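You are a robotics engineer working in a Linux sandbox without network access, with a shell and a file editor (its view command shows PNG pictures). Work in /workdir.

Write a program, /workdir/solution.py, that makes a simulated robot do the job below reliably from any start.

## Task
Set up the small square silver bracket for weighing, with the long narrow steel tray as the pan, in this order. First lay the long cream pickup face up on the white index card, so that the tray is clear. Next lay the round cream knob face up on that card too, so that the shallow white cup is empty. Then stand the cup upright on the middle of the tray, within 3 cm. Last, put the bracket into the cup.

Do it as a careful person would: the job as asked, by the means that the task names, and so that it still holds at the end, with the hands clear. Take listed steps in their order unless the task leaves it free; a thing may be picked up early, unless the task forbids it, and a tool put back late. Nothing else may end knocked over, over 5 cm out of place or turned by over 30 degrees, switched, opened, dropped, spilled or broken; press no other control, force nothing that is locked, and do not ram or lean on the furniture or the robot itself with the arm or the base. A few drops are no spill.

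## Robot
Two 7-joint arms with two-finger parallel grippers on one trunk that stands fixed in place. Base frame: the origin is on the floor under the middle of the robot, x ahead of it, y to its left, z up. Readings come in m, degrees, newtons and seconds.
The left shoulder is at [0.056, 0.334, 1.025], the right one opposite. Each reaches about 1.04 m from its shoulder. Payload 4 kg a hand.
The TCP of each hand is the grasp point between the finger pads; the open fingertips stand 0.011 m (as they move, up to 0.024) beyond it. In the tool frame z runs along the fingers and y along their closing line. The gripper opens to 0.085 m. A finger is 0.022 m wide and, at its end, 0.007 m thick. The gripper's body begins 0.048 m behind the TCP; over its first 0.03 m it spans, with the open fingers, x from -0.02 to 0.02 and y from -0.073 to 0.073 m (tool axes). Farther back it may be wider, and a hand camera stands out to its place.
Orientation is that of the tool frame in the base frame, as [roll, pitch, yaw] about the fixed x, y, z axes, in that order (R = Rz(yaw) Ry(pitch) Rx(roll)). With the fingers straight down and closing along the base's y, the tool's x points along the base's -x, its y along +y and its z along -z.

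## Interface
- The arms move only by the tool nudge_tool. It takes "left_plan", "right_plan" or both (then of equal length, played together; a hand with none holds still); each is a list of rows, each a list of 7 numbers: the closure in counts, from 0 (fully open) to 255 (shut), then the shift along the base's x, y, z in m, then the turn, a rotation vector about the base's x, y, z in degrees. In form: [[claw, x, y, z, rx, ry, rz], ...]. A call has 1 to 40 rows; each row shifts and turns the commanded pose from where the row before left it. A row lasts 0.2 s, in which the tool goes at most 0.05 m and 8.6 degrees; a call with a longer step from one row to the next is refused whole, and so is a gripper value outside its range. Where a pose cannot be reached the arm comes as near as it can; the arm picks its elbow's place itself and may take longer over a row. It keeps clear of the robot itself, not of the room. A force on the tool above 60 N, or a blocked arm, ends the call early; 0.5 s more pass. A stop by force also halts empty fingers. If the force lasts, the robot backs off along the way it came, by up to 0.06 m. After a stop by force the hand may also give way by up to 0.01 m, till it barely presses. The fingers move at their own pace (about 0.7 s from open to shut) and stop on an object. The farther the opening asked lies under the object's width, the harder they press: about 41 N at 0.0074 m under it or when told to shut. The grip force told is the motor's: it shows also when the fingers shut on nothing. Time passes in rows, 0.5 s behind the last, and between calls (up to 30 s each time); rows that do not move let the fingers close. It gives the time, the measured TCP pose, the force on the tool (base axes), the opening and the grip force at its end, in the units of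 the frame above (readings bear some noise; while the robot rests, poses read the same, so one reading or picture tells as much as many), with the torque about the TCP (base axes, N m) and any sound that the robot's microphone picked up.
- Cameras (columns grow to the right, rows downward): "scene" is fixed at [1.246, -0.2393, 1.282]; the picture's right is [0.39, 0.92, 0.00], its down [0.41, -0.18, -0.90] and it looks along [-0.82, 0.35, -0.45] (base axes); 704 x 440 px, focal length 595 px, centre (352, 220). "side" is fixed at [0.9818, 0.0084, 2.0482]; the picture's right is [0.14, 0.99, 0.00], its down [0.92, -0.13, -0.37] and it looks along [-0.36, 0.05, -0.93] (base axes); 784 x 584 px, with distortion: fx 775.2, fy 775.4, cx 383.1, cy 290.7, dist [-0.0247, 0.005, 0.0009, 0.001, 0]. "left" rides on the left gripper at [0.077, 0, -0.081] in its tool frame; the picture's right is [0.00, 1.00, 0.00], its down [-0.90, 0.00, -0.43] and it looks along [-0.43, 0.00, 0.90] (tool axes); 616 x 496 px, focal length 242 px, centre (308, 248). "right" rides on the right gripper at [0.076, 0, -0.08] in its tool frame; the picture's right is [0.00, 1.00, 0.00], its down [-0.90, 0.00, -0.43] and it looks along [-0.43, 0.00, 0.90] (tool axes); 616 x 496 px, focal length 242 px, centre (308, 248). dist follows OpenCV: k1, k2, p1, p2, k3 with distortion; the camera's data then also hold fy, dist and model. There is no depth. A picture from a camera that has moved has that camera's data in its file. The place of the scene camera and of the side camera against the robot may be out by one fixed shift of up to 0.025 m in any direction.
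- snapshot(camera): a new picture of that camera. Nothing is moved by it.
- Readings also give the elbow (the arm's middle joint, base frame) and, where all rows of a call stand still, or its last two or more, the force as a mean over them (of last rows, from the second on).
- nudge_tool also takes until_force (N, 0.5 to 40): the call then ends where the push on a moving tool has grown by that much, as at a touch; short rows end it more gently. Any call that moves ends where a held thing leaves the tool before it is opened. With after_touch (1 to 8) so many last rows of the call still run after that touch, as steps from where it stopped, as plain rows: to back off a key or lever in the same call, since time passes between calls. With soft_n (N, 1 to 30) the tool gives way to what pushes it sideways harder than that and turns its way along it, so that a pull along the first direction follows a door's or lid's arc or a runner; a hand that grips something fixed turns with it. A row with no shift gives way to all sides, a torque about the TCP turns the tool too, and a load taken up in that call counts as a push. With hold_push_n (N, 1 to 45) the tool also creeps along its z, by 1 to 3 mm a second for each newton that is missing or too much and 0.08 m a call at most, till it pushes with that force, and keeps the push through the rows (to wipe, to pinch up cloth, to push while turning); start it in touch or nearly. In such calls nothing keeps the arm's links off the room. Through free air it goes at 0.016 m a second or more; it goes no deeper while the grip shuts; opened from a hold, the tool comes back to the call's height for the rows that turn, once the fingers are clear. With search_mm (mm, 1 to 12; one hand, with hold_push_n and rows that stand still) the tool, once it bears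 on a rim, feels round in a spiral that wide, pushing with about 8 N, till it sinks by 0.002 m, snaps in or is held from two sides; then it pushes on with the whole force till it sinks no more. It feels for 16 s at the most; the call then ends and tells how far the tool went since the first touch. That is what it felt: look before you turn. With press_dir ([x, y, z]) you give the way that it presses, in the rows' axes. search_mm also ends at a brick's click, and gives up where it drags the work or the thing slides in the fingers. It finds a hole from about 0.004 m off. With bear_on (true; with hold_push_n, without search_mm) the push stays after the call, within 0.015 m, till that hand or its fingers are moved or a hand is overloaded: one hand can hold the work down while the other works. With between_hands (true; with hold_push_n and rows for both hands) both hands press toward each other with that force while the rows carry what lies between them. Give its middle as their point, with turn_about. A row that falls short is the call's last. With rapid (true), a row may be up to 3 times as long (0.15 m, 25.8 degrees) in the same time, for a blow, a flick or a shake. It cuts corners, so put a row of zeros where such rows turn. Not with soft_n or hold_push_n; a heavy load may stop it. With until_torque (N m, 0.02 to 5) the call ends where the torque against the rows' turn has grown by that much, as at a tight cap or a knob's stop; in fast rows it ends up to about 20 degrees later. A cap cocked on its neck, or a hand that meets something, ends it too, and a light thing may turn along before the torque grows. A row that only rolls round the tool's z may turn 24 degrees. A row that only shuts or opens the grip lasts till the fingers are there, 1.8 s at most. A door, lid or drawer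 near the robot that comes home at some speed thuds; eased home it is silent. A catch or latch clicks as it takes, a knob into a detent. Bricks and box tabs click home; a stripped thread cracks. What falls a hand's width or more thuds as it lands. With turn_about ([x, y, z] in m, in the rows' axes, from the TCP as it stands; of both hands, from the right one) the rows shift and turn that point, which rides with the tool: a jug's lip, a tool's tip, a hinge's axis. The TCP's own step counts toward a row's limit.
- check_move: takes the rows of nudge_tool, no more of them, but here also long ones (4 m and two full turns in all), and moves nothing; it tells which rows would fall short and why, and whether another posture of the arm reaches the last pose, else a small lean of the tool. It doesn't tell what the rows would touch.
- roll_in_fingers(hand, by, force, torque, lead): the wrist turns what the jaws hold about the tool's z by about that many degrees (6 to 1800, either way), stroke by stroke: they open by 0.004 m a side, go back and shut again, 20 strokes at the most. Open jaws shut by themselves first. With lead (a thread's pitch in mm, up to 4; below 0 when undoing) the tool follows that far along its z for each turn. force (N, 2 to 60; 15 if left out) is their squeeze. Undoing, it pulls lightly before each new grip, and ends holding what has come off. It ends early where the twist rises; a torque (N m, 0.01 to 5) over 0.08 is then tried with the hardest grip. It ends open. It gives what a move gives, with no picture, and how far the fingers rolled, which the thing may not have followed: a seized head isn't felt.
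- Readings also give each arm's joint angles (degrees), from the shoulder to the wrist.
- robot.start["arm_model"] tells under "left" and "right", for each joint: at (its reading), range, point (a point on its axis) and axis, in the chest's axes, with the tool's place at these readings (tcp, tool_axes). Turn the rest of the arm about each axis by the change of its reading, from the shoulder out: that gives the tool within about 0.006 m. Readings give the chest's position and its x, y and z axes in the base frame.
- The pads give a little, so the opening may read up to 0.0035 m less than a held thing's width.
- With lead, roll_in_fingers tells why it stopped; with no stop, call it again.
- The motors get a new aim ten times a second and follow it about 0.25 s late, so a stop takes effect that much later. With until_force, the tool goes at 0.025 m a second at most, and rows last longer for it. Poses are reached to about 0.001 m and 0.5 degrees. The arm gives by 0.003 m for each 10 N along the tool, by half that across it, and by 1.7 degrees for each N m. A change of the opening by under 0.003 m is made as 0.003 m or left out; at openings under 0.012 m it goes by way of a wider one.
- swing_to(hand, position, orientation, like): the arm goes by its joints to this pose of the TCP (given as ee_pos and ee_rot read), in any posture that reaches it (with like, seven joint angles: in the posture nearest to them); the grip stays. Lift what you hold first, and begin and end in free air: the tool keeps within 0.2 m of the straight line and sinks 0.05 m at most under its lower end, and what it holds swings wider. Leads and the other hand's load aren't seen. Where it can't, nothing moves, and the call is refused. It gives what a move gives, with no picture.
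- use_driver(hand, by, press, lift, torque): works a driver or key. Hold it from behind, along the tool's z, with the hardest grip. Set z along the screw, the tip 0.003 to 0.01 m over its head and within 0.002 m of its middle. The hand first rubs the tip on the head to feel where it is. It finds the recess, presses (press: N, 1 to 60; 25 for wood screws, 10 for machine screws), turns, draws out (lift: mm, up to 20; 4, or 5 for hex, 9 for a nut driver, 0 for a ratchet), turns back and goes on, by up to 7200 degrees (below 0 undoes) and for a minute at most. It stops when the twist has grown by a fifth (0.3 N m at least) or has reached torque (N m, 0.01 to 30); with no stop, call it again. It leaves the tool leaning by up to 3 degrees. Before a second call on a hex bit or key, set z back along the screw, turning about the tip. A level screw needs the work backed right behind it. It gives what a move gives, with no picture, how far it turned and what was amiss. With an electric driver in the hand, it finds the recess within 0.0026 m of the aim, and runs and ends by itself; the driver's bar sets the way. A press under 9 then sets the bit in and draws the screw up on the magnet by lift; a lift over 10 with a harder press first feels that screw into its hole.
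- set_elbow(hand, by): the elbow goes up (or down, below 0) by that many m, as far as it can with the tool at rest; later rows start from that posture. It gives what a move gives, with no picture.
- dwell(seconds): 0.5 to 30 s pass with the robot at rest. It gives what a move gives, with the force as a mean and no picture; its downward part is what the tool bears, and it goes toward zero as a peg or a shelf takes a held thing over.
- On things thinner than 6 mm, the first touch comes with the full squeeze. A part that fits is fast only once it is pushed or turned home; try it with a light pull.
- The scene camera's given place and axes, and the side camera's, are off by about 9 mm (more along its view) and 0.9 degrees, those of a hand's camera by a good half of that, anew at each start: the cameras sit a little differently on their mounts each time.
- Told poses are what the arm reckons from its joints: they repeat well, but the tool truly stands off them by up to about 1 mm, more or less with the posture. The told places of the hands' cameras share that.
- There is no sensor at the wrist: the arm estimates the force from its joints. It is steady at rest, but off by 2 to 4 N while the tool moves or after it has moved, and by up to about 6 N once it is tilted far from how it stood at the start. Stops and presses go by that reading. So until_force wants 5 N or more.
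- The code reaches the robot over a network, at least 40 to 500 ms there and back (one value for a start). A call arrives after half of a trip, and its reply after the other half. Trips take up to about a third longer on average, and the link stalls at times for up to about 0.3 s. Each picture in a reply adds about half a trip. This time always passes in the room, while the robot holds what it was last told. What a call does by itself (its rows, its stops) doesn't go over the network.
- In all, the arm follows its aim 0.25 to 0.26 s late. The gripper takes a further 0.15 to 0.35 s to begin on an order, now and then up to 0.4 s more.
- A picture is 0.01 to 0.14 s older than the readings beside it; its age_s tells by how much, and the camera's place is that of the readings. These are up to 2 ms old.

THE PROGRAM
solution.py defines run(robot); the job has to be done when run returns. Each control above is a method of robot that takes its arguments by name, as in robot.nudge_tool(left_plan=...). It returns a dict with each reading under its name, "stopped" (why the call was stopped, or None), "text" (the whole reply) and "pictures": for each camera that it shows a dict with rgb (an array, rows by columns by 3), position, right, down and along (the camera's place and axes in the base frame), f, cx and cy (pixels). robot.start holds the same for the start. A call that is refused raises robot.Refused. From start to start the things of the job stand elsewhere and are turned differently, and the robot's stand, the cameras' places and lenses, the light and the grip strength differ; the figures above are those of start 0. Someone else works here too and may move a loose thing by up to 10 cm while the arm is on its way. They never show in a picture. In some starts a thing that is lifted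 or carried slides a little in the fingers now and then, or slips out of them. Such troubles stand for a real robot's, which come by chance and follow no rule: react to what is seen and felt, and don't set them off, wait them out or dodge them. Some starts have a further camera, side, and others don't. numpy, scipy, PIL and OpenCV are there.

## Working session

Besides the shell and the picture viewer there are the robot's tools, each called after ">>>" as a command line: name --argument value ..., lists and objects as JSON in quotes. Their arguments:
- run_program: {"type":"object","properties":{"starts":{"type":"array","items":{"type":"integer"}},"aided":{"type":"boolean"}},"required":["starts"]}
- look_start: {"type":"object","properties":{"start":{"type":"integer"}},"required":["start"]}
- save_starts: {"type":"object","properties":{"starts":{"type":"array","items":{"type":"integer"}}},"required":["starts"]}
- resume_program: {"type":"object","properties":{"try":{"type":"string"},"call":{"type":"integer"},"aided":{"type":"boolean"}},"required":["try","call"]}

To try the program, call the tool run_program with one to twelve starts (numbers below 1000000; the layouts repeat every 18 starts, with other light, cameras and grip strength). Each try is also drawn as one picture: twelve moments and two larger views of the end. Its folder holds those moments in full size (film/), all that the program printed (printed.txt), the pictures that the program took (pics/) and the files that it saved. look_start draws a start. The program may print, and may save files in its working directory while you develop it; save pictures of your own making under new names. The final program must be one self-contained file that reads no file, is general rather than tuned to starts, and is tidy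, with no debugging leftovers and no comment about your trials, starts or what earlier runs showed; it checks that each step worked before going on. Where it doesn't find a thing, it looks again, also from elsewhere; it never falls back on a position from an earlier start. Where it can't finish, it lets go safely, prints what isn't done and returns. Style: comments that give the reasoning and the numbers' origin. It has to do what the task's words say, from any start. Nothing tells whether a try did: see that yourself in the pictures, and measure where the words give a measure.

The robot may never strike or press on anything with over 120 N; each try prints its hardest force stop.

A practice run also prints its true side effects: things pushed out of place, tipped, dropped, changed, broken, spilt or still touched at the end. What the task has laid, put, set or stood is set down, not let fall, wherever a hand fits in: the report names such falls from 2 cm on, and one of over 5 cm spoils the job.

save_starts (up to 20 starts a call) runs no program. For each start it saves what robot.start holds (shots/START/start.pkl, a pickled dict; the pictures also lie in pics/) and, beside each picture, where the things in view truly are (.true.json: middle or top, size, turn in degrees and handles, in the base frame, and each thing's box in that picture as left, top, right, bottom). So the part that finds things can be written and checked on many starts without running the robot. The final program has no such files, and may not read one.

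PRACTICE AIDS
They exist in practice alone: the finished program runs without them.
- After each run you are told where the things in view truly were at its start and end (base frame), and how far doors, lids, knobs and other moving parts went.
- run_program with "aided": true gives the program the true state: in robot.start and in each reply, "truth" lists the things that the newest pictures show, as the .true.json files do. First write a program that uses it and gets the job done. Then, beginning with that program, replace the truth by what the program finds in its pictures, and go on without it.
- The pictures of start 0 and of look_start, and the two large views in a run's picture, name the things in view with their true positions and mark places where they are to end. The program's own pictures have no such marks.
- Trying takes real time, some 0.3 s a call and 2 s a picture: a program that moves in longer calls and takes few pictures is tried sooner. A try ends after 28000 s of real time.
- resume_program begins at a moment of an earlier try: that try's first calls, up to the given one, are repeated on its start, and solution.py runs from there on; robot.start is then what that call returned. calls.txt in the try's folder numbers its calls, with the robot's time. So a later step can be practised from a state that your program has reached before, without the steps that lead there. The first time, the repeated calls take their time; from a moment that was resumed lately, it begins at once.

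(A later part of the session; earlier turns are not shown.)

```bash
cd /workdir && cat src/e_plan.py src/f_arms.py
```

```text
# ------------------------------------------------------------------ planning

HOVER = 0.075       # back along the fingers from a grip, to look with open fingers
GAP = 0.008         # between each pad and the thing, before a grip and after it
# Room under a carried thing. It is kept small, so that a thing that slips has
# under 5 cm to fall. The pickup's ends and the cup's far side may hang lower.
CARRY_ROOM = {"pickup": 0.012, "knob": 0.008, "cup": 0.016, "bracket": 0.007}


@dataclass(frozen=True, eq=False)
class Pose:
    tcp: np.ndarray
    heading: float
    lean: float

    @property
    def axes(self):
        return tool_axes(self.heading, self.lean)

    def back(self, distance):
        return replace(self, tcp=self.tcp - distance * self.axes[:, 2])

    def up(self, height):
        return replace(self, tcp=self.tcp + height * UP)

    def out(self, distance):
        return replace(self, tcp=self.tcp + [distance, 0, 0])

    def rows_to(self, goal, step):
        """How many rows it takes to a goal, at `step` and 7 degrees a row."""
        turn = math.hypot(goal.heading - self.heading, goal.lean - self.lean)
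        return math.ceil(max(np.linalg.norm(goal.tcp - self.tcp) / step, turn / 7, 1))

    def line_to(self, goal, rows):
        # Headings are not wrapped, so the wrist never turns through its end stop.
        return [Pose(*values) for values in zip(
            *(np.linspace(a, b, rows + 1)[1:] for a, b in (
                (self.tcp, goal.tcp), (self.heading, goal.heading), (self.lean, goal.lean))))]


def turned(offsets, headings):
    """Points (..., 3) turned about z by each heading: (headings, ..., 3)."""
    turns = Rotation.from_euler("z", np.reshape(headings, (-1, 1)), degrees=True).as_matrix()
    return np.einsum("nij,...j->n...i", turns, offsets)


class Reach:
    """What an arm can reach, from its model: the wrist has to lie within the
    length of upper arm and forearm from the shoulder."""

    def __init__(self, start, hand):
        model = start["arm_model"][hand]
        shoulder, elbow, wrist = np.array(model["point"])[[1, 3, 5]]
        self.shoulder = start["chest position"] + shoulder @ np.array(start["chest axes"])
        self.length = np.linalg.norm(elbow - shoulder) + np.linalg.norm(wrist - elbow)
        self.hand_length = np.linalg.norm(model["tcp"] - wrist)

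    def bearing(self, xy):
        way = np.asarray(xy)[..., :2] - self.shoulder[:2]
        return np.degrees(np.arctan2(way[..., 1], way[..., 0]))

    def spare(self, tcps, ways):
        """Length left in the arm with the fingers pointing these ways, keeping 15 mm
        so that the elbow stays bent."""
        wrists = tcps - self.hand_length * ways
        return self.length - 0.015 - np.linalg.norm(wrists - self.shoulder, axis=-1)


@dataclass(frozen=True, eq=False)
class Grip:
    """A way to hold a thing. Unless there is a `flip`, the lean stays the same
    from picking up to setting down, so the thing stays level."""
    form: str
    lean: float
    width: float            # between the pads
    toe: float              # the fingertips' lowest corner above the thing's underside
    depth: float            # and under the height at which the pads bear on it
    tcp: np.ndarray         # the TCP from the middle of its underside, at heading 0
    yaw: float = 0.0        # the thing's yaw less the heading
    gap: float = GAP
    flip: float = 0.0       # the change of lean that turns a fallen knob over
    cost: float = 0.0

    @property
    def kind(self):
        return kind_of(self.form)

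    @property
    def opening(self):
        return min(self.width + 2 * self.gap, WIDEST)

    @property
    def landed(self):
        """The grip after its flip. The knob then stands on an edge, with its middle
        about 11 mm up, and settles into its next form when it is let go."""
        if not self.flip:
            return self
        lever = self.tcp - SHAPES[self.form][2] / 2 * UP
        return replace(self, form="knob" if self.form == "tipped knob" else "tipped knob", flip=0,
                       lean=self.lean + self.flip,
                       tcp=Rotation.from_euler("y", -self.flip, degrees=True).apply(lever) + 0.011 * UP)

    def pose(self, xy, base, heading):
        return Pose(at_height(xy, base) + turned(self.tcp, heading)[0], heading, self.lean)

    def fingers(self):
        """Points on the gripper's body and in the space that the fingers sweep as they
        close, from the same origin as `tcp`. A finger is 7 mm thick at its end and
        twice that from 20 mm up."""
        tip = tip_reach(self.width)
        points = [(x * FINGER_HALF_WIDTH, sign * y, tip - up)
                  for up, thick in ((0, 0.007), (0.01, 0.007), (0.02, 0.015), (0.04, 0.025))
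                  for y in np.linspace(self.width / 2, self.opening / 2 + thick, 5)
                  for x in (-1, 0, 1) for sign in (1, -1)]
        points += [(x, y, z) for x, z in ((-0.02, -0.048), (0.02, -0.048), (-0.045, -0.1), (0.09, -0.07))
                   for y in np.linspace(-0.073, 0.073, 7)]
        return self.tcp + np.array(points) @ tool_axes(0, self.lean).T


def pinch(form, lean, width, toe, contact, ahead=0.0, aside=0.0, cost=0.0, **more):
    """The grip whose pads bear on a thing at the height `contact`, with the thing's
    middle so far ahead of them and to their left. Upright fingers cost least."""
    sin, cos, depth = math.sin(math.radians(lean)), math.cos(math.radians(lean)), contact - toe
    # At that height the leaning pad spans from `rear` to `front` of its lowest corner.
    rear = -depth * sin / cos
    front = min(depth * cos / max(sin, 1e-6), (2 * FINGER_HALF_WIDTH - depth * sin) / cos)
    corner = np.array([-(rear + front) / 2 - ahead, -aside, toe])
    tcp = corner - tool_axes(0, lean) @ [-FINGER_HALF_WIDTH, 0, tip_reach(width)]
    return Grip(form, lean, width, toe, depth, tcp, cost=cost + (lean / 20) ** 2, **more)


def grips(form):
    """The ways to hold a thing, cheapest first: deep grips and wide gaps cost least."""
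    leans = range(0, 41 if form == "pickup" else 36, 5)
    if form == "pickup":
        # Across the cover or, failing that, by its round ends, over the ears. Low down,
        # or from above the tray's rim where that is in the way.
        above_rim = TRAY_HEIGHT - TRAY_FLOOR + 0.0012
        ways = [dict(width=2 * half, toe=toe, contact=(toe + PICKUP_HEIGHT) / 2, yaw=yaw,
                     cost=cost + 1.5 * (toe == above_rim))
                for half, yaw, low, cost in ((COVER_HALF[1], 0, 0.004, 0), (COVER_HALF[0], 90, 0.005, 3))
                for toe in (low, above_rim)]
    elif form == "knob":
        # By the skirt, which is its widest part and on top.
        ways = [dict(width=2 * KNOB_RADIUS, toe=toe, contact=KNOB_HEIGHT - 0.001, gap=gap,
                     ahead=ahead, cost=(gap < GAP) + 200 * abs(ahead) + 200 * (toe - 0.003))
                for gap in (GAP, 0.004) for ahead in (0, -0.005, 0.005) for toe in (0.003, 0.009)]
    elif form in FALLEN:
        # It topples into its next form once it is tilted past its edge: that takes 25
        # degrees from its side and 65 from its skirt. Where there is no room for the
        # leans that this calls for, it is first moved as it lies.
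        hold, flips = {
            "tipped knob": (dict(width=2 * KNOB_RADIUS, contact=0.011), {0: 55, 180: -55}),
            "upturned knob": (dict(width=0.02, contact=0.006), {180: -75})}[form]
        ways = [dict(hold, toe=0.003, yaw=yaw, gap=gap, flip=share * flip, cost=(gap < GAP) + 12 * (1 - share))
                for yaw, flip in flips.items() for share in (1, 0) for gap in (GAP, 0.004)]
        leans = range(0, 61, 5)
    elif form == "cup":
        # It is wider than the gripper opens, so by its wall, which is curved and
        # keeps the flat pads 5 mm apart.
        ways = [dict(width=0.005, toe=0.011, contact=0.022,
                     aside=sign * (CUP_RADIUS - CUP_WALL / 2)) for sign in (1, -1)]
    else:
        # With the fingertips just off the bench. Its two bent edges are best, as the
        # others are mere sheet if it lies on its back.
        ways = [dict(width=2 * half, toe=0.0008, contact=0.002, yaw=yaw, ahead=ahead, gap=gap,
                     cost=cost + (gap < GAP) + 150 * abs(ahead))
                for half, yaw, cost in ((BRACKET_HALF[0], 90, 0), (BRACKET_HALF[1], 0, 4))
                for ahead in (0, -0.007, 0.007) for gap in (GAP, 0.004)]
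        # Upright pads ride up over so thin a thing; leaning ones catch it with a corner.
        leans = range(15, 46, 5)
    # Beyond these leans the camera or the wrist comes too near the bench.
    return sorted((pinch(form, lean, **way) for way in ways for lean in leans
                   if -20 <= lean + way.get("flip", 0) <= 60), key=lambda grip: grip.cost)


@dataclass(frozen=True, eq=False)
class Spot:
    """A place for a thing; with no yaw it may be turned any way."""
    xy: np.ndarray
    base: float
    yaw: float = None
    cost: float = 0.0


@dataclass(frozen=True, eq=False)
class Plan:
    hand: str
    grip: Grip
    pick_heading: float
    spot: Spot
    place_heading: float
    cost: float


class Planner:
    def __init__(self, scene, reach):
        self.scene, self.reach = scene, reach
        self.failed = []        # plans whose grip or look did not work

    def stance(self, hand, grip, spots):
        """The cheapest (cost, spot, heading) for a hand to be at one of the spots
        with this grip. The cost is infinite where it can't."""
        reach, options = self.reach[hand], []
        for spot in spots:
            # The last joint turns 175 degrees either way from the arm's bearing.
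            bearing = float(reach.bearing(spot.xy))
            swings = (np.arange(-120, 121, 15) if spot.yaw is None else
                      wrap(spot.yaw - grip.yaw + np.arange(0, 360, period(grip.form)) - bearing))
            options += [(spot, bearing + swing, spot.cost + (swing / 150) ** 2)
                        for swing in swings if abs(swing) <= 135]
        if not options:
            return math.inf, None, None
        origins = np.array([at_height(spot.xy, spot.base) for spot, _, _ in options])
        headings, cost = (np.array([option[k] for option in options]) for k in (1, 2))
        tcps = origins + turned(grip.tcp, headings)
        ways = turned(tool_axes(0, grip.lean)[:, 2], headings)
        spare = reach.spare(np.array([tcps, tcps + 0.05 * UP, tcps - HOVER * ways]), ways).min(0)
        room, clutter = (values.min(1) for values in self.scene.clearance(
            origins[:, None] + turned(grip.fingers(), headings), grip.kind))
        # Places are known to about 2 mm; with less room than that the fingers may land on
        # something. Clutter is mapped more roughly, so it is only shunned.
        cost = (cost + np.clip(1 - spare / 0.02, 0, 1) + np.clip(1 - room / 0.008, 0, 1)
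                + 10 * (room < 0.002) + 2 * np.clip(1 - clutter / 0.008, 0, 1))
        cost[spare < 0] = math.inf
        best = int(cost.argmin())
        return cost[best], options[best][0], options[best][1]

    def direct(self, thing, spots, ways=None):
        """The best way for one hand to take a thing to one of the spots, if any,
        with its usual grips or with these."""
        here = [Spot(thing.xy, thing.base, None if thing.form in ROUND else thing.yaw)]
        best = None
        for grip, hand in itertools.product(ways or grips(thing.form), HANDS):
            if best and grip.cost >= best.cost:
                break
            pick_cost, _, pick_heading = self.stance(hand, grip, here)
            # After a failure another side, lean or hand is tried, which also changes the glare.
            pick_cost += sum(2 * (plan.grip.yaw == grip.yaw)
                             + (plan.hand == hand and abs(plan.grip.lean - grip.lean) < 10)
                             for plan in self.failed if plan.grip.kind == grip.kind)
            if grip.cost + pick_cost < (best.cost if best else math.inf):
                place_cost, spot, place_heading = self.stance(hand, grip.landed, spots)
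                cost = grip.cost + pick_cost + place_cost
                if cost < (best.cost if best else math.inf):
                    best = Plan(hand, grip, pick_heading, spot, place_heading, cost)
        return best

    def best(self, thing, spots):
        """The next move toward the spots, and whether it ends there. Where no
        hand reaches both places well, the thing goes by way of the bare bench."""
        plan = self.direct(thing, spots)
        best, final = plan, True
        second_grip_cost = 3.0
        total = plan.cost if plan else math.inf
        if total > second_grip_cost + 1:
            def farther_shoulder(spot):
                return max(np.linalg.norm(spot.xy - r.shoulder[:2]) for r in self.reach.values())

            for stop in sorted(self.scene.bare_spots(thing.kind), key=farther_shoulder)[:6]:
                first = self.direct(thing, [stop])
                if first is None or np.linalg.norm(stop.xy - thing.xy) < 0.05:
                    continue
                second = self.direct(replace(thing, xy=stop.xy, base=stop.base,
                                             yaw=first.place_heading + first.grip.yaw), spots)
                if second and first.cost + second.cost + second_grip_cost < total:
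                    best, final, total = first, False, first.cost + second.cost + second_grip_cost
        return best, final

    def route(self, hand, grip, start, goal):
        """The poses by which to carry a thing, always just over what lies on the way.
        A thing that slips is easiest to pick up again from the bare bench, so the way
        may bend out from the robot to keep off the tray and the other things."""
        # The thing's underside and the fingers, in the tool's axes.
        underside = at_height(flat(spun(OUTLINES[grip.form], grip.yaw)[::4, :1]), 0.0)
        load = (np.vstack([underside, grip.fingers()]) - grip.tcp) @ tool_axes(0, grip.lean)
        routes = []
        for first, last in itertools.product((0, 0.07, 0.12), repeat=2):
            corners = [start, start.out(first), goal.out(last), goal]
            line = [start] + [pose for a, b in zip(corners, corners[1:])
                              for pose in a.line_to(b, a.rows_to(b, 0.018))]
            tcps, axes = np.array([pose.tcp for pose in line]), np.array([pose.axes for pose in line])
            loads = load @ axes.transpose(0, 2, 1)
            ground = self.scene.ground(tcps[:, None, :2] + loads[..., :2], grip.kind, 0.012)
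            heights = (ground - loads[..., 2]).max(1) + CARRY_ROOM[grip.kind]
            # Climb by 8 mm a row. The arm rounds its path by about a row, so each
            # height holds a row longer.
            apart = np.abs(np.subtract.outer(*[np.arange(len(line))] * 2))
            tcps[:, 2] = (heights - 0.008 * np.maximum(apart - 1, 0)).max(1)
            # A row over something counts as much as five over the bench.
            length = len(line) + 4 * (ground.max(1) > self.scene.bench).sum()
            too_far = self.reach[hand].spare(tcps, axes[..., 2]).min() < 0
            routes.append(((too_far, length), [replace(pose, tcp=tcp) for pose, tcp in zip(line, tcps)]))
        return min(routes, key=lambda route: route[0])[1]


# ------------------------------------------------------------------ the arms

TOUCH = 6.0     # N; the force estimate wanders by up to 4 N while the tool moves


class Arms:
    """Moves the hands by poses and takes their pictures."""

    def __init__(self, robot):
        self.robot, self.readings = robot, robot.start
        self.claw = dict.fromkeys(HANDS, 0)
        self.mount = dict.fromkeys(HANDS, np.zeros(6))

    def axes(self, hand):
        return Rotation.from_euler("xyz", self.readings[f"{hand}_ee_rot"], degrees=True).as_matrix()

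    def pose(self, hand):
        axes = self.axes(hand)
        return Pose(np.array(self.readings[f"{hand}_ee_pos"]),
                    math.degrees(math.atan2(axes[0, 1], -axes[1, 1])),
                    math.degrees(math.atan2(axes[2, 0], -axes[2, 2])))

    def opening(self, hand):
        return self.readings[f"{hand}_opening"]

    def view(self, hand):
        picture = self.robot.snapshot(camera=hand)["pictures"][hand]
        view = View(hand, picture, self.pose(hand).tcp, self.axes(hand), self.opening(hand))
        view.correct(self.mount[hand])
        return view

    def swing(self, hand, pose):
        """Go to a pose by the joints, into the posture with the elbow up and the
        wrist's joints mid-range, from which every heading that is used is in reach."""
        self.readings = self.robot.swing_to(
            hand=hand, position=pose.tcp.tolist(), like=[0, 20, 0, 90, 0, 50, 0],
            orientation=Rotation.from_matrix(pose.axes).as_euler("xyz", degrees=True).tolist())

    def _rows(self, hand, path):
        tcp, axes, rows = self.pose(hand).tcp, self.axes(hand), []
        for pose in path:
            turn = Rotation.from_matrix(pose.axes @ axes.T).as_rotvec(degrees=True)
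            rows.append([self.claw[hand], *(pose.tcp - tcp).tolist(), *turn.tolist()])
            tcp, axes = pose.tcp, pose.axes
        return rows

    def follow(self, paths, **guard):
        """Take hands along their paths, a pose a row. Returns why they stopped
        early, or None."""
        rows = {f"{hand}_plan": self._rows(hand, path) for hand, path in paths.items()}
        for first in range(0, max(map(len, rows.values())), 40):    # 40 rows a call
            self.readings = self.robot.nudge_tool(
                **{name: plan[first:first + 40] for name, plan in rows.items()}, **guard)
            if self.readings["stopped"]:
                return self.readings["stopped"]
        return None

    def lines(self, goals, step):
        """Straight paths of equal length to the hands' goals."""
        rows = max(self.pose(hand).rows_to(goal, step) for hand, goal in goals.items())
        return {hand: self.pose(hand).line_to(goal, rows) for hand, goal in goals.items()}

    def go_along(self, paths):
        """A move through free air, which has to arrive."""
        stopped = self.follow(paths)
        if stopped:
            raise Trouble(stopped)
        for hand, path in paths.items():
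            if np.linalg.norm(self.pose(hand).tcp - path[-1].tcp) > 0.008:
                raise Trouble(f"the {hand} hand fell short of its pose")

    def go(self, goals, step=0.035):
        self.go_along(self.lines(goals, step))

    def shift(self, hand, goal, step=0.012):
        """A short move, as far as it gets."""
        self.follow(self.lines({hand: goal}, step))

    def feel(self, hand, goal):
        """Creep to a pose; True if a touch ends it sooner. At 1.5 mm a row the
        stop's delay adds about 6 N, and the hand then eases off till it just rests."""
        return bool(self.follow(self.lines({hand: goal}, 0.0015), until_force=TOUCH))

    def fingers(self, hand, opening):
        self.claw[hand] = claw_counts(opening)
        self.readings = self.robot.nudge_tool(
            **{f"{hand}_plan": [[self.claw[hand], 0, 0, 0, 0, 0, 0]] * 3})
```

```bash
cd /workdir && cat src/g_job.py
```

```text
# ------------------------------------------------------------------ the job

STEPS = {"pickup": "lay the pickup face up on the card",
         "knob": "lay the knob face up on the card",
         "cup": "stand the cup on the middle of the tray",
         "bracket": "put the bracket into the cup"}
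GOES_TO = {"pickup": "card", "knob": "card", "cup": "tray", "bracket": "cup"}
MOST_MOVES = 24         # four are needed if all goes well
MOST_SEARCHES = 3       # in a row, for a thing that is not found

# Nearer than this to the cup's middle, the bracket leaves the fingers no room.
BESIDE_CUP = CUP_RADIUS + 0.035

# Poses of the left hand (x, y, z, heading, lean); the right one mirrors them.
# They stay about as high as the hands start. Wide turns and leans let the
# calibration tell a camera's shift from its tilt and from the bench's height.
ROUND_OF_VIEWS = ((0.62, 0.22, 1.08, 0, 25), (0.66, 0.16, 1.02, -70, 25),
                  (0.66, 0.22, 1.00, -10, 5), (0.66, 0.20, 1.02, 70, 15),
                  (0.60, 0.18, 1.02, -10, 45), (0.50, 0.24, 1.06, 0, 25))
MORE_VIEWS = ((0.60, 0.34, 1.00, 20, 30), (0.68, 0.30, 0.98, -40, 20), (0.66, 0.15, 0.98, 20, 30))
PARKED = (0.48, 0.42, 1.08, 0, 10)
FROM_ABOVE = 25         # the lean at which a hand's camera looks straight down


def mirrored_poses(x, y, z, heading, lean, middle=0.0):
    return {hand: Pose(np.array([x, middle + side * y, z]), side * heading, lean)
            for hand, side in SIDE.items()}


class Job:
    def __init__(self, robot):
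        self.arms = Arms(robot)
        self.mishaps = (Trouble, robot.Refused)
        self.reach = {hand: Reach(robot.start, hand) for hand in HANDS}
        self.scene = Scene()
        self.planner = Planner(self.scene, self.reach)
        self.held = None        # (hand, grip) while the fingers may have something

    # ---- looking

    def views_from(self, poses):
        views = []
        for pose in poses:
            self.arms.go(mirrored_poses(*pose))
            views += [self.arms.view(hand) for hand in HANDS]
        return views

    def prepare(self):
        """Bring the arms into their working posture, calibrate, and find the things."""
        arms, scene, views = self.arms, self.scene, []
        for hand in HANDS * 2:      # twice, as one arm may be in the other's way at first
            with contextlib.suppress(*self.mishaps):
                arms.swing(hand, mirrored_poses(*ROUND_OF_VIEWS[0])[hand])
        for poses in (ROUND_OF_VIEWS, MORE_VIEWS):
            views += self.views_from(poses)
            arms.mount, scene.bench, agreeing = calibrate(views)
            if agreeing >= 100:     # a sound calibration has several hundred
                break
        else:
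            raise Trouble("the bench could not be made out in the pictures")
        scene.survey(views)
        # Pictures give the bench's height to 2 mm, which shifts all places by as
        # much. A touch gives it to 0.5 mm, and as the fingers will meet it.
        touches = [z for z in map(self.touch_bench, HANDS) if z and abs(z - scene.bench) < 0.005]
        if touches:
            arms.mount, scene.bench, _ = calibrate(views, float(np.mean(touches)))
            scene.survey(views)

    def touch_bench(self, hand):
        """The height at which the fingertips meet a bare spot, or None."""
        grip = pinch("bracket", lean=15, width=0.02, toe=0.0, contact=0.002)
        cost, spot, heading = self.planner.stance(hand, grip, self.handy_spots(grip.kind, [hand]))
        if cost == math.inf:
            return None
        pose = grip.pose(spot.xy, spot.base, heading)
        with contextlib.suppress(*self.mishaps):
            self.travel(hand, pose.back(HOVER))
            self.arms.claw[hand] = claw_counts(grip.width)
            self.arms.go({hand: pose.up(0.01)}, 0.01)
            if self.arms.feel(hand, pose.up(-0.01)):
                return self.arms.pose(hand).tcp[2] - grip.tcp[2]
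        return None

    def overview(self):
        """Find all things anew from above. For what is missing, look closely where
        it was last and into the vessels, and then from all around."""
        scene = self.scene
        self.raise_hands()
        x, y = np.clip(np.mean([thing.xy for thing in scene.things.values()] or [BENCH_MIDDLE], 0),
                       (0.56, -0.1), (0.76, 0.1))
        scene.survey(self.views_from([(x - 0.09, 0.19, 1.06, 0, 25, y),
                                      (x - 0.14, 0.16, 1.00, -10, 40, y)]))
        for kind in KINDS:
            places = [scene.things.get(kind)] + [vessel for vessel, _ in scene.rests(kind)]
            for place, lean in itertools.product(filter(None, places), (FROM_ABOVE, 5, 40)):
                if kind in scene.missing:
                    scene.search([kind], self.close_view(place.xy, lean))
        if "knob" in scene.missing & set(scene.things):
            self.find_fallen_knob()
        if scene.missing:
            self.raise_hands()
            scene.search(scene.missing, self.views_from(ROUND_OF_VIEWS + MORE_VIEWS))

    def close_view(self, xy, lean):
        """A view of a place from 20 cm off, or no view if that is out of reach.
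        Glare differs with the lean."""
        hand = min(HANDS, key=lambda hand: np.linalg.norm(xy - self.reach[hand].shoulder[:2]))
        pose = Pose(at_height(xy, self.scene.bench + 0.04), float(self.reach[hand].bearing(xy)),
                    lean).back(HOVER)
        if self.reach[hand].spare(pose.tcp, pose.axes[:, 2]) < 0:
            return []
        self.travel(hand, pose)
        return [self.arms.view(hand)]

    def find_fallen_knob(self):
        """A fallen knob is so plain that it is only made out from straight above.
        So the likeliest places around its last one are each looked at that way."""
        scene = self.scene

        def fits(xy, half_size):
            return [fit for view in self.close_view(xy, FROM_ABOVE)
                    for fit in scene.fallen_knobs(view, xy, half_size)]

        best = max((fit for guess in fits(scene.things["knob"].xy, MOVED)[:4]
                    for fit in fits(guess.xy, 0.01)), key=lambda fit: fit.score, default=None)
        if best and best.score >= ENOUGH[best.form]:
            scene.note(best)

    def sees(self, kind, hand):
        """Find a thing anew with a hand that is near it; False if it does not show."""
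        thing = self.scene.find(kind, [self.arms.view(hand)])
        if thing:
            self.scene.note(thing)
        return bool(thing)

    # ---- what is asked

    def done(self, kind):
        things = self.scene.things
        if {kind, GOES_TO[kind]} & self.scene.missing:
            return False
        thing, place = things[kind], things[GOES_TO[kind]]
        if kind == "cup":
            # Half of the 3 cm along the tray; across it the cup has to span both rims.
            return bool(np.all(np.abs(place.local(thing.xy)) < (0.015, 0.008)))
        if kind == "bracket":
            return place.outside(thing.xy) < -CUP_WALL - 0.005
        return thing.form == kind and place.outside(thing.rim()).max() < 0

    def next_step(self):
        return next((kind for kind in STEPS if not self.done(kind)), None)

    def spots(self, kind):
        """The places where a thing may end, for the planner to choose from."""
        place = self.scene.things[GOES_TO[kind]]
        base = self.scene.base_at(kind, place.xy)
        if kind == "bracket":
            return [Spot(place.xy, base)]
        if kind == "cup":
            # With the hand square to the tray, its camera sees both of the tray's ends.
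            return [Spot(place.xy, base, place.yaw + 90 + turn, (turn / 30) ** 2)
                    for turn in range(-60, 61, 15)]
        if kind == "pickup":
            # Along the card in one half of it, which leaves the other half to the
            # knob. The far half is better, as the hands lean in from the near one.
            spots = [Spot(place.world((u, v)), place.base, place.yaw + turn,
                          0.3 * (place.world((u, v))[0] < place.xy[0]) + abs(turn) / 20)
                     for u in (-0.008, 0.008) for v in (-0.014, 0.014) for turn in (-10, 0, 10)]
            # Where the reach calls for it, aslant toward one end.
            spots += [Spot(place.world((u, 0)), place.base, place.yaw + turn, 0.5 + abs(turn) / 25)
                      for u in (-0.018, 0.018) for turn in (-40, -25, 25, 40)]
        else:
            spots = [Spot(place.world((u, v)), place.base, None, 10 * math.hypot(u, v))
                     for u in np.linspace(-0.036, 0.036, 7) for v in np.linspace(-0.018, 0.018, 5)]

        def room(spot):
            edge = spot.xy + flat(spun(OUTLINES[kind], spot.yaw or 0.0)[:, :1])
            return min((other.outside(edge).min() for other in self.scene.others(kind)), default=1)

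        return [spot for spot in spots if room(spot) > 0.005]

    def spots_aside(self, kind, away_from):
        """The nearest bare places that keep well clear of another thing, even if
        that has been moved."""
        clear = MOVED + np.max(SHAPES[kind][0])
        spots = [replace(spot, cost=5 * np.linalg.norm(spot.xy - self.scene.things[kind].xy))
                 for spot in self.scene.bare_spots(kind)
                 if np.linalg.norm(spot.xy - away_from.xy) > clear]
        return sorted(spots, key=lambda spot: spot.cost)[:40]

    def handy_spots(self, kind, hands):
        """The bare places nearest to a shoulder, where any heading and lean is in reach."""
        spots = [replace(spot, cost=5 * min(np.linalg.norm(spot.xy - self.reach[hand].shoulder[:2])
                                            for hand in hands))
                 for spot in self.scene.bare_spots(kind)]
        return sorted(spots, key=lambda spot: spot.cost)[:40]

    # ---- moving

    def raise_hands(self):
        """Draw low hands back along their fingers till the tips clear all things."""
        for hand in HANDS:
            pose = self.arms.pose(hand)
            missing = self.scene.bench + 0.1 - pose.tcp[2]
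            if missing > 0.005:
                self.arms.shift(hand, pose.back(missing / math.cos(math.radians(pose.lean))), 0.02)
            self.arms.claw[hand] = 0

    def travel(self, hand, pose):
        """Take one empty hand to a pose above the things and park the other."""
        self.raise_hands()
        other, = set(HANDS) - {hand}
        parked = mirrored_poses(*PARKED)[other]
        if np.linalg.norm(self.arms.pose(other).tcp - parked.tcp) > 0.02:
            self.arms.go({other: parked})
        self.arms.go({hand: pose})

    def pick(self, plan):
        """Take hold of the plan's thing, looking at it twice on the way down."""
        arms, scene, hand, grip, kind = self.arms, self.scene, plan.hand, plan.grip, plan.grip.kind

        def aim():
            thing, heading = scene.things[kind], plan.pick_heading
            if grip.form not in ROUND:
                # The bracket is so nearly square that its long side may be mistaken.
                heading += wrap(thing.yaw - grip.yaw - heading, 90)
            return grip.pose(thing.xy, thing.base, heading)

        def look():
            # Metal in glare or a fallen knob may not show from here. Then the
            # overview's place has to do, and the grip tells whether it was right.
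            expected = scene.things[kind].xy
            if self.sees(kind, hand) and np.linalg.norm(scene.things[kind].xy - expected) > 0.006:
                self.planner.failed.remove(plan)    # no fault of the plan's
                raise Trouble(f"the {kind} has been moved")

        self.planner.failed.append(plan)            # till the grip holds
        self.travel(hand, aim().back(HOVER))
        look()
        # Stop 12 mm over the thing and its neighbours, for a last look.
        thing = scene.things[kind]
        over = max(scene.ground(thing.xy, kind, 0.04), thing.top) + 0.012 - thing.base - grip.toe
        arms.claw[hand] = claw_counts(grip.opening)
        arms.go({hand: aim().back(over / math.cos(math.radians(grip.lean)))}, 0.012)
        arms.fingers(hand, grip.opening)
        look()

        goal = aim()
        # The bracket is too thin for a computed height, so feel for what it lies on.
        if arms.feel(hand, goal.back(-0.012) if kind == "bracket" else goal):
            # The tips swing forward as they close, and would drag what they press on.
            lifted = arms.pose(hand).up(tip_reach(grip.width) - tip_reach(grip.opening) + 0.0008)
            if lifted.tcp[2] - goal.tcp[2] > max(grip.depth, 0.002):
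                raise Trouble(f"the fingers met something on their way down to the {kind}")
            arms.shift(hand, lifted)
        elif kind == "bracket":
            raise Trouble("the fingers felt no bench around the bracket")
        self.held = hand, grip
        arms.fingers(hand, grip.width - 0.008)      # 8 mm under gives the full squeeze
        self.check_grip()
        self.planner.failed.remove(plan)

    def check_grip(self):
        hand, grip = self.held
        # The pads give, so the opening may read up to 3.5 mm less than the width.
        if not -0.004 < self.arms.opening(hand) - grip.width < 0.005:
            raise Trouble(f"the {grip.kind} is not squarely between the fingers")

    def carry(self, spot, heading):
        """Take the held thing to above a spot."""
        hand, grip = self.held
        start = self.arms.pose(hand)
        path = self.planner.route(hand, grip, start, grip.pose(spot.xy, spot.base, heading))
        self.arms.go_along({hand: start.line_to(path[0], start.rows_to(path[0], 0.008)) + path})
        self.check_grip()
        self.scene.things[grip.kind] = Thing(grip.form, spot.xy, heading + grip.yaw,
                                             path[-1].tcp[2] - grip.tcp[2])

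    def carry_to(self, spots):
        """Carry the held thing to the best of the spots; None if none is in reach."""
        cost, spot, heading = self.planner.stance(*self.held, spots)
        if cost == math.inf:
            return None
        self.carry(spot, heading)
        return spot

    def set_down(self, spot):
        """Lower the held thing till it rests, let go, and see that it lies there."""
        (hand, grip), things = self.held, self.scene.things
        pose = self.arms.pose(hand)
        # Aim up to 2 mm too low, so that it surely rests; the arm gives that much at
        # 6 N. The fingertips stay 1 mm clear, or they would drag as they open.
        lower = min(0.002, grip.toe - 0.001)
        self.arms.feel(hand, pose.up(spot.base + grip.tcp[2] - lower - pose.tcp[2]))
        self.let_go()
        things[grip.kind] = replace(things[grip.kind], base=spot.base)
        if not self.sees(grip.kind, hand):
            raise Trouble(f"the {grip.kind} is not seen upright where it was set down")

    def let_go(self):
        hand, grip = self.held
        self.arms.fingers(hand, max(grip.opening, self.arms.opening(hand) + GAP))
        self.held = None
        self.arms.shift(hand, self.arms.pose(hand).back(HOVER))
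        self.arms.fingers(hand, WIDEST)

    def put_down_here(self):
        """After trouble: lower whatever the fingers may hold till it rests, and let go."""
        if self.held:
            hand, grip = self.held
            pose, things = self.arms.pose(hand), self.scene.things
            things[grip.kind] = replace(
                things[grip.kind], xy=(pose.tcp - turned(grip.tcp, pose.heading)[0])[:2])
            if self.arms.opening(hand) > grip.width - 0.004:
                self.arms.feel(hand, pose.up(self.scene.bench + grip.tcp[2] - pose.tcp[2]))
            self.let_go()

    def deliver(self, spot):
        """Set the held thing down on its place, following that if it has been moved."""
        (hand, grip), scene = self.held, self.scene
        kind, place = grip.kind, GOES_TO[grip.kind]
        for _ in range(3):
            old = scene.things[place]
            new = scene.find(place, [self.arms.view(hand).behind([scene.things[kind]])])
            if new is None:
                break
            scene.things[place] = new
            if not all(map(self.done, itertools.takewhile(kind.__ne__, STEPS))):
                break       # an earlier step has come undone with it
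            if np.abs(new.outside(old.rim())).max() < 0.004:
                self.set_down(spot)
                return
            spot = self.carry_to(self.spots(kind))
            if spot is None:
                break
        spot = self.carry_to(self.spots_aside(kind, old))
        if spot:
            self.set_down(spot)
        raise Trouble(f"the {place} has been moved")

    def need(self, *kinds):
        for kind in kinds:
            if kind in self.scene.missing:
                raise Trouble(f"the {kind} has not been found")

    def take(self, plan, kind):
        if plan is None:
            raise Trouble(f"no hand can take the {kind} where it has to go")
        self.pick(plan)
        self.held = plan.hand, plan.grip.landed
        self.carry(plan.spot, plan.place_heading)

    def set_aside(self, kind, spots):
        self.need(kind)
        plan = self.planner.direct(self.scene.things[kind], spots)
        self.take(plan, kind)
        self.set_down(plan.spot)

    def room_for_bracket(self):
        """Where the bracket has fallen so near the tray's wall that the fingers can't
        get at its bent edges: the place to slide it to. Else None."""
        self.need("bracket")
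        bracket, tray = self.scene.things["bracket"], self.scene.things["tray"]
        along, across = tray.local(bracket.xy)
        if tray.outside(bracket.xy) < 0:
            # On the middle line, halfway between the cup and the tray's end.
            xy = tray.world((math.copysign(0.115, along), 0))
            cramped = abs(across) > 0.008 or abs(wrap(bracket.yaw - tray.yaw, 180)) > 45
        else:
            xy = tray.world((along, math.copysign(TRAY_HALF[1] + 0.045, across)))
            cramped = (tray.outside(bracket.xy) < 0.025
                       and self.scene.ground(xy, "bracket", 0.025) == self.scene.bench)
        return Spot(xy, bracket.base, tray.yaw) if cramped else None

    def slide_bracket(self, spot):
        """Draw the bracket to a spot under the shut fingertips, as one does a coin."""
        arms, bracket, tray = self.arms, self.scene.things["bracket"], self.scene.things["tray"]
        # Press 6 mm off its middle, away from the wall, on which it may be leaning.
        xy = max((bracket.xy + turn2(tray.yaw) @ (0, step) for step in (-0.006, 0, 0.006)),
                 key=tray.off_solid)
        presses = [pinch("bracket", lean, 0.0, BRACKET_HEIGHT, BRACKET_HEIGHT, yaw=yaw, gap=0.0)
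                   for lean in (15, 25, 35) for yaw in (0, 45, 90, 135)]
        plan = self.planner.direct(replace(bracket, xy=xy), [spot], presses)
        if plan is None:
            raise Trouble("no hand can slide the bracket clear of the tray's wall")
        hand, start = plan.hand, plan.grip.pose(xy, bracket.base, plan.pick_heading)
        self.travel(hand, start.back(HOVER))
        arms.fingers(hand, 0.0)
        arms.go({hand: start.up(TRAY_HEIGHT)}, 0.012)
        if arms.feel(hand, start.up(-0.008)):
            end = plan.grip.pose(spot.xy, spot.base, plan.place_heading)
            arms.follow(arms.lines({hand: end.up(arms.pose(hand).tcp[2] - end.tcp[2])}, 0.004),
                        hold_push_n=TOUCH, press_dir=[0, 0, -1])
        self.overview()

    def attempt(self, kind):
        """One move toward a step's goal."""
        things = self.scene.things
        self.need(GOES_TO[kind])
        place, bracket = things[GOES_TO[kind]], things.get("bracket")
        # A bracket that has fallen beside the cup or under it can't be got at. So the
        # cup makes way for it, and it is cleared off before the cup comes back.
        apart = np.linalg.norm(bracket.xy - place.xy) if bracket else math.inf
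        in_the_way = kind == "cup" and apart < BESIDE_CUP + 0.01 and not self.done("bracket")
        if kind == "bracket" and apart < BESIDE_CUP:
            self.set_aside("cup", self.spots_aside("cup", bracket))
        elif (kind == "bracket" or in_the_way) and self.room_for_bracket():
            self.slide_bracket(self.room_for_bracket())
        elif in_the_way:
            self.set_aside("bracket", self.spots_aside("bracket", place))
        elif kind in things and things[kind].form in FALLEN:
            self.set_aside(kind, self.handy_spots(kind, HANDS))
        else:
            self.need(kind)
            plan, final = self.planner.best(things[kind], self.spots(kind))
            self.take(plan, kind)
            (self.deliver if final else self.set_down)(plan.spot)

    def work(self):
        """Always do the first step that does not hold, till a fresh look shows all done."""
        look_first, searches = bool(self.scene.missing), 0
        for _ in range(MOST_MOVES):
            try:
                if look_first or self.next_step() is None:
                    self.overview()
                    searches = searches + 1 if self.scene.missing else 0
                    if self.next_step() is None or searches > MOST_SEARCHES:
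                        return
                look_first = False
                self.attempt(self.next_step())
            except self.mishaps as mishap:
                print(f"Looking again: {mishap}")
                self.put_down_here()
                look_first = True

    def finish(self):
        """Let go of anything still held, take the hands clear, and tell how it stands."""
        with contextlib.suppress(*self.mishaps):
            self.put_down_here()
            self.raise_hands()
            self.arms.go(mirrored_poses(*PARKED))
        left = [words for kind, words in STEPS.items() if not self.done(kind)]
        print("Not done: " + "; ".join(left) if left else "All four steps are done.")


def run(robot):
    job = Job(robot)
    try:
        job.prepare()
        job.work()
    except job.mishaps as mishap:
        print(f"Giving up: {mishap}")
    job.finish()
```

```bash
cd /workdir && cat dev/build.py dev/wrap.py dev/x_tip.py dev/mk_knobset.py dev/t_kv5.py dev/off.py dev/lg.sh dev/summ.py; ls dev
```

```text
import glob,sys
s=''.join(open(f).read() for f in sorted(glob.glob('/workdir/src/*.py')))
for a in sys.argv[1:]: s+=open(f'/workdir/dev/{ {"dev":"wrap"}.get(a,a)}.py').read()
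compile(s,'solution.py','exec'); open('/workdir/solution.py','w').write(s)


# ======== dev logging (not in the final program)
import pickle as _pk, traceback as _tb, builtins as _bi
np.set_printoptions(precision=4,suppress=True,linewidth=200)
_N={'card':'white index card','tray':'steel iron tray','cup':'white parts cup','knob':'control knob','pickup':'cream spare pickup','bracket':'jack bracket'}
_S=dict(shots=[],truth={},last=None,job=None,calls=0,tag='cal',finds=[],miss=0)
_F=open('log.txt','w')
def _log(*a): _bi.print(f"[{_S['last']['time_s']:5.1f} c{_S['calls']}]",*a,file=_F,flush=True)
def print(*a):
    _log('PRINT',*a)
class _R:
    def __init__(s,r): s._r=r; s.start=r.start; s.Refused=r.Refused; _S['last']=r.start; s._note(r.start)
    def _note(s,rep):
        if 'left_ee_pos' in rep: _S['last']=rep
        for t in rep.get('truth') or []:
            if 'centre' in t and (t['name'] in _N.values() or 'battery' in t['name']):
                o=_S['truth'].get(t['name']); j=_S['job']
                if o and np.linalg.norm(np.subtract(o['centre'],t['centre']))>0.003 and not (j and j.held and _N[j.held[1].kind]==t['name']):
                    _log('   TRUE MOVE',t['name'],o['centre'],o['yaw'],'->',t['centre'],t['yaw'],'tilt',t['tilt'])
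                _S['truth'][t['name']]=t
    def __getattr__(s,n):
        def f(**k):
            rep=getattr(s._r,n)(**k); _S['calls']+=1; s._note(rep)
            if n=='snapshot':
                c=k['camera']; j=_S['job']
                _S['shots'].append(dict(cam=c,tag=_S['tag'],pic=rep['pictures'][c],rep={a:b for a,b in _S['last'].items() if a not in('pictures','truth','arm_model')},truth=dict(_S['truth'])))
                if j and j.held and _N[j.held[1].kind] in _S['truth']:
                    h,g=j.held; T=_S['truth'][_N[g.kind]]; p=j.arms.pose(h)
                    d=turned(np.array([*T['centre'][:2],T['foot_top_z'][0]])-p.tcp,-p.heading)[0]+g.tcp
                    _log('   INHAND',g.kind,np.round(d*1000,1),'tilt',T['tilt'],'yaw',round(wrap(T['yaw']-p.heading-g.yaw,180)) if g.kind not in ROUND else '')
            elif rep.get('stopped') and 'as much as was asked' not in rep['stopped']: _log('   STOP:',rep['stopped'][:90],[(_S['last'][h+'_ee_pos'],_S['last'][h+'_wrist_force']) for h in HANDS if h+'_plan' in k])
            if n!='snapshot':
                for l in rep['text'].split('\n'):
                    if not l.startswith(('left','right','time_s','chest','stopped','truth')): _log('   TEXT',l[:200])
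            return rep
        return f
def _ts(t):
    if t is None: return 'None'
    s=f'{t.form} {t.xy} {t.yaw:.0f} b{t.base:.4f} sc{t.score/max(t.seen,.35):.2f} seen{t.seen:.2f}'
    T=_S['truth'].get(_N[t.kind])
    if T: s+=f" | err {np.round((t.xy-T['centre'][:2])*1000,1)} dz{(t.base-T['foot_top_z'][0])*1000:.1f} yaw{0 if t.kind in ROUND else wrap(t.yaw-T['yaw'],180):.0f} tilt{T['tilt']}"
    return s
def _hook(cls,name,after=None,before=None):
    if not hasattr(cls,name): return
    f=getattr(cls,name)
    def g(self,*a,**k):
        if before: before(self,*a)
        r=f(self,*a,**k)
        if after: after(self,r,*a)
        return r
    setattr(cls,name,g)
def _tag(t): _S['tag']=t
def _fb(s,kind,views,*a):
    _S['finds'].append(dict(kind=kind,last=len(_S['shots'])-1,n=len(views),bench=s.bench,things={k:(t.xy,t.yaw,t.base) for k,t in s.things.items()},held=_S['job'].held and _S['job'].held[1].kind))
_hook(Job,'__init__',lambda s,r,*a:_S.update(job=s))
_hook(Scene,'find',lambda s,r,k,v,*a:_log(f"   find#{len(_S['shots'])-1}/{len(v)}",k if r is None else '',_ts(r)),before=_fb)
_hook(Planner,'best',lambda s,r,*a:_log('PLAN',r[1],r[0] and (r[0].hand,r[0].grip.kind,'lean',r[0].grip.lean,'toe',round(r[0].grip.toe,4),'yaw',r[0].grip.yaw,'gap',r[0].grip.gap,'h',round(r[0].pick_heading),round(r[0].place_heading),r[0].spot.xy,round(float(r[0].cost),2))))
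_hook(Job,'pick',before=lambda s,p:(_tag('pick '+p.grip.kind),p.grip.form in FALLEN and _log('PRINT right',p.hand,p.grip.form,'lean',p.grip.lean,'flip',p.grip.flip,'h',round(p.pick_heading),round(p.place_heading),p.spot.xy,round(float(p.cost),1))))
_hook(Job,'set_aside',before=lambda s,k,*a:_log('PRINT(aside)',k))
_hook(Planner,'route',lambda s,r,*a:_log('   route',len(r),'x',round(r[0].tcp[0],3),round(max(p.tcp[0] for p in r),3),round(r[-1].tcp[0],3),'h',*[round((p.tcp[2]-a[1].tcp[2]-.8)*1000) for p in r[::3]]))
_cal=calibrate
def calibrate(*a):
    r=_cal(*a); _log('CAL',round(r[1],4),r[2]); return r
MOST_SEARCHES=1
_hook(Job,'carry',before=lambda s,*a:_tag('carry '+s.held[1].kind))
_hook(Job,'set_down',before=lambda s,*a:_tag('laid '+s.held[1].kind))
_hook(Job,'overview',before=lambda s,*a:_tag('overview'))
_hook(Job,'touch_bench',lambda s,r,h:_log('TOUCH',h,r and round(r,4),'visual',round(s.scene.bench,4),s.arms.pose(h).tcp))
_hook(Job,'check_grip',before=lambda s:_log('   grip',s.arms.opening(s.held[0]),s.arms.readings[s.held[0]+'_finger_force'],s.arms.pose(s.held[0]).tcp))
_hook(Arms,'feel',lambda s,r,*a:_log('   feel',r,'above goal',round((s.pose(a[0]).tcp[2]-a[1].tcp[2])*1000,1),s.readings[a[0]+'_wrist_force']))
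_hook(Job,'prepare',lambda s,r:_pk.dump((s.arms.mount,s.scene.bench),open('cal.pkl','wb')))
_run=run
def run(robot):
    try: _run(_R(robot))
    except Exception: _log(_tb.format_exc()); raise
    finally:
        _pk.dump(_S['shots'],open('shots.pkl','wb')); _pk.dump(_S['finds'],open('finds.pkl','wb'))
_ga=Arms.go_along
def _ga2(self,paths):
    try: return _ga(self,paths)
    except Trouble as e:
        if 'fell short' in str(e):
            for h,p in paths.items():
                q=self.pose(h); _log('   TEXT short',h,p[-1].tcp,round(p[-1].heading),round(p[-1].lean),'at',q.tcp,round(q.heading),round(q.lean),self.readings[h+'_joint angles'])
        raise
Arms.go_along=_ga2
_hook(Job,'slide_bracket',before=lambda s,p:(_tag('slide'),_log('PRINT(slide)',p.xy)))
_hook(Scene,'fallen_knobs',lambda s,r,v,m,h:_log(f"   fallen#{len(_S['shots'])-1}",*[f'{f.form[:3]} {f.xy} {f.yaw:.0f} {f.score:.2f};' for f in r[:4 if h>.05 else 2]]))

# dev only: lay the knob on its side / skirt at several places, then let the job's logic right it
_rng=np.random.default_rng()
def _until(self,cond,look_first=True):
    for _ in range(5):
        try:
            if look_first: self.overview()
            look_first=False
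            if cond(): return True
            self.attempt(self.next_step())
        except self.mishaps as m:
            print(f'Looking again: {m}'); self.put_down_here(); look_first=True
    return cond()
def _flip(self,grip,spots):
    t=self.scene.things['knob']; best=None
    here=[Spot(t.xy,t.base,None if t.form in ROUND else t.yaw)]
    for h in HANDS:
        a,_,h0=self.planner.stance(h,grip,here); b,sp,h1=self.planner.stance(h,grip.landed,spots)
        if a+b<9 and (best is None or a+b<best.cost): best=Plan(h,grip,h0,sp,h1,a+b)
    if best is None: return False
    self.take(best,'knob'); h,g=self.held; p=self.arms.pose(h)
    self.arms.feel(h,p.up(best.spot.base+g.tcp[2]-p.tcp[2])); self.let_go()
    self.scene.things['knob']=replace(self.scene.things['knob'],base=best.spot.base)
    return True
def _work(self):
    S=self.scene; T=S.things
    up=lambda:'knob' not in S.missing and T['knob'].form=='knob'
    _until(self,lambda:self.done('pickup'),False)
    for where in _WHERE:
        if T['knob'].base>S.bench+.001 or T['knob'].xy[0]>0.66:
            try: self.set_aside('knob',self.handy_spots('knob',HANDS))
            except self.mishaps as m: print('TIP TROUBLE',m); self.put_down_here(); _until(self,up)
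        def some():
            if where in('bench','over'): c=self.handy_spots('knob',HANDS); c=c[:12] if where=='over' else c; xy=c[_rng.integers(len(c))].xy
            else: xy=T[where].world(_rng.uniform(-1,1,2)*{'card':(.05,.03),'tray':(.13,.008),'cup':(.012,.012)}[where])
            return Spot(xy,S.base_at('knob',xy)+{'cup':0.022,'tray':0.006}.get(where,0),_rng.uniform(0,360),_rng.uniform(0,.1))
        try:
            g=pinch('knob',-10,0.024,0.003,0.011,flip=68)
            spots=[s for s in (some() for _ in range(30)) if T['pickup'].outside(s.xy)>0.02]
            if not _flip(self,g,[replace(s,cost=_rng.uniform(0,2)) for s in spots]): print('NO TIP',where); continue
            if where=='over':
                self.overview()
                for g in (pinch('tipped knob',0,0.024,0.003,0.011,yaw=180,flip=60),pinch('tipped knob',55,0.024,0.003,0.011,yaw=0,flip=-65)):
                    if T['knob'].form=='tipped knob' and _flip(self,g,self.handy_spots('knob',HANDS)): break
        except self.mishaps as m:
            print('TIP TROUBLE',m); self.put_down_here()
        T['knob']=Thing('knob',T['knob'].xy+_rng.uniform(-.03,.03,2),0,S.bench)
        self.overview(); t=_S['truth']['control knob']; print('TIPPED',where,t['centre'],t['tilt'],'found',_ts(T['knob']),S.missing)
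        ok=_until(self,up,False); t=_S['truth']['control knob']; print('RESULT',where,ok,t['centre'],t['tilt'])
        if not ok: return
_WHERE=['bench','card','over','tray','cup']
Job.work=_work
exec(open('/workdir/dev/off.py').read())
out=[]
for r in sys.argv[1:]:
  for d in sorted(glob.glob('/workdir/runs/'+r+'*')):
    S=[s for s in pickle.load(open(d+'/shots.pkl','rb')) if s['cam'] in HANDS]; m,z=pickle.load(open(d+'/cal.pkl','rb')); seen=set()
    for i,s in enumerate(S):
        T=(s.get('truth') or {}).get('control knob')
        if not T or s['tag'].startswith('carry'): continue
        p=np.array(T['centre']); e=np.array(s['pic']['position'])-p; D=np.linalg.norm(e); a=math.degrees(math.acos(e[2]/D))
        key=(round(D,2),*np.round(e[:2]/0.02),*np.round(p,2),T['tilt']//20)
        if D>0.25 or a>40 or key in seen or (T['tilt']<30 and sum(o['run']==d and o['tilt']<30 for o in out)>=5): continue
        v=mkview(s); v.correct(m[v.hand]); uv=v.pixels(p)
        if not(20<uv[0]<596 and 20<uv[1]<476) or not v.open_sight[int(uv[1]),int(uv[0])]: continue
        seen.add(key); s=dict(s); s['pic']=dict(s['pic'])
        out.append(dict(run=d,i=i,s=s,m=m[v.hand],z=z,a=a,D=D,p=p,tilt=T['tilt'],yaw=T['yaw']))
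pickle.dump(out,open('/workdir/dev/knobset.pkl','wb'))
print(len(out),[sum(lo<=o['tilt']<hi for o in out) for lo,hi in((0,30),(30,120),(120,181))])
exec(open('/workdir/dev/off.py').read())
K=pickle.load(open('/workdir/dev/knobset.pkl','rb')); ims=[];tin=[];seen=set()
for n,o in enumerate(K):
    key=(o['run'],*np.round(o['p'],2))
    if not(30<o['tilt']<120 and o['a']<9) or key in seen: continue
    seen.add(key); v=mkview(o['s']); v.correct(o['m']); p=o['p']; base=p[2]-.81+o['z']
    g=Grid(p[:2],0.02,0.02/90); im=v.from_above(g,p[2],v.rgb)[0][:181,:181,::-1].copy()
    f=max((fitted('tipped knob',[v],base,xy,yaw) for xy,yaw in candidates('tipped knob',[v],base,p[:2],0.005)),key=lambda f:f.score)
    t=v.from_above(g,p[2],v.tones)[0][...,1]; t=np.dstack([np.clip(128+(t-np.median(t))*400,0,255).astype(np.uint8)[:181,:181]]*3)
    for q in (f.xy+flat(spun(OUTLINES['tipped knob'],f.yaw)[:,:1])-g.origin)/g.cell: cv2.circle(t,(int(q[1]),int(q[0])),1,(0,0,255),-1)
    cv2.putText(im,f"{n} a{o['a']:.0f} s{f.score:.2f} y{wrap(f.yaw):.0f} T{o['yaw']:.0f}",(2,12),0,0.42,(0,0,255),1); ims.append(np.vstack([im,t]))
cv2.imwrite('/workdir/pics/show.png',tile(ims,7))
import pickle,glob,time,sys,os
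ns={}
src=''.join(open(f).read() for f in sorted(glob.glob('/workdir/src/*.py')))
exec(compile(src,'lib','exec'),globals())
np.set_printoptions(precision=2,suppress=True,linewidth=200)
def mkview(s):
    h=s['cam']; r=s['rep']
    v=View(h,s['pic'],np.array(r[h+'_ee_pos']),Rotation.from_euler('xyz',r[h+'_ee_rot'],degrees=True).as_matrix(),r[h+'_opening'])
    v.tag=s['tag']; v.truth=s.get('truth'); return v
def load(run):
    return [mkview(s) for s in pickle.load(open(run+'/shots.pkl','rb')) if s['cam'] in HANDS]
NAMES={'card':'white index card','tray':'steel iron tray','cup':'white parts cup','knob':'control knob','pickup':'cream spare pickup','bracket':'jack bracket'}
def loadc(run):
    V=load(run); m,z=pickle.load(open(run+'/cal.pkl','rb'))
    for v in V: v.correct(m[v.hand])
    return V,z
def tile(ims,n):
    ims=list(ims)
    while len(ims)%n: ims.append(ims[0]*0)
    return np.vstack([np.hstack(ims[i:i+n]) for i in range(0,len(ims),n)])
#!/bin/bash
# lg.sh NNN pattern : compact log
for d in /workdir/runs/$1*; do echo "== $d"; grep -E "$2" $d/log.txt | sed 's/; the commanded.*//; s/  */ /g; s/ b0\.8[0-9]*//; s/array//' | cut -c1-150 | head -${3:-60}; done
import sys,re,glob
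for pat in sys.argv[1:]:
  for d in sorted(glob.glob(f'/workdir/runs/{pat}*'),key=lambda s:(s.split('start')[0],int(s.split('start')[1]))):
    L=open(d+'/log.txt').read().split('\n'); print('==',d.split('/')[-1],end=' ')
    print(L[-2][:7],'cal',*[l.split()[-1] for l in L if 'CAL' in l][:1],' '.join(f"T{(float(m[1])-.8)*1000:.1f}/v{(float(m[2])-.8)*1000:.1f}" for m in (re.search(r'TOUCH \w+ ([\d.]+) visual ([\d.]+)',l) for l in L) if m), '|', ' '.join(f"{m[1][:2]}{m[2]}t{m[3]}" .replace(' ','') if 0 else f"{m[1][:2]}:{','.join(str(round(float(x))) for x in m[2].split())}t{m[3]}" for m in (re.search(r'INHAND (\w+) \[(.*)\] tilt (\d+)',l) for l in L) if m))
    for l in L:
        if re.search('PRINT|STOP|TRUE MOVE|TEXT|Error|Traceback|None',l): print('   ',re.sub(r'; the commanded.*?\[\(',' [',l)[:170])
bench.py
build.py
crop.py
crop2.py
ed.py
exlib.py
kin.py
knobset.pkl
lg.sh
mk_knobset.py
off.py
summ.py
t_b.py
t_cal.py
t_fallen.py
t_fallen2.py
t_fallen3.py
t_find.py
t_knobviews.py
t_kv2.py
t_kv3.py
t_kv4.py
t_kv5.py
t_plan.py
t_plan2.py
t_plan3.py
t_plan4.py
t_prof.py
t_show.py
t_v.py
tools_list.py
v.py
wrap.py
x_br.py
x_br2.py
x_br3.py
x_br4.py
x_settle.py
x_slip.py
x_tip.py
x_touch.py
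```

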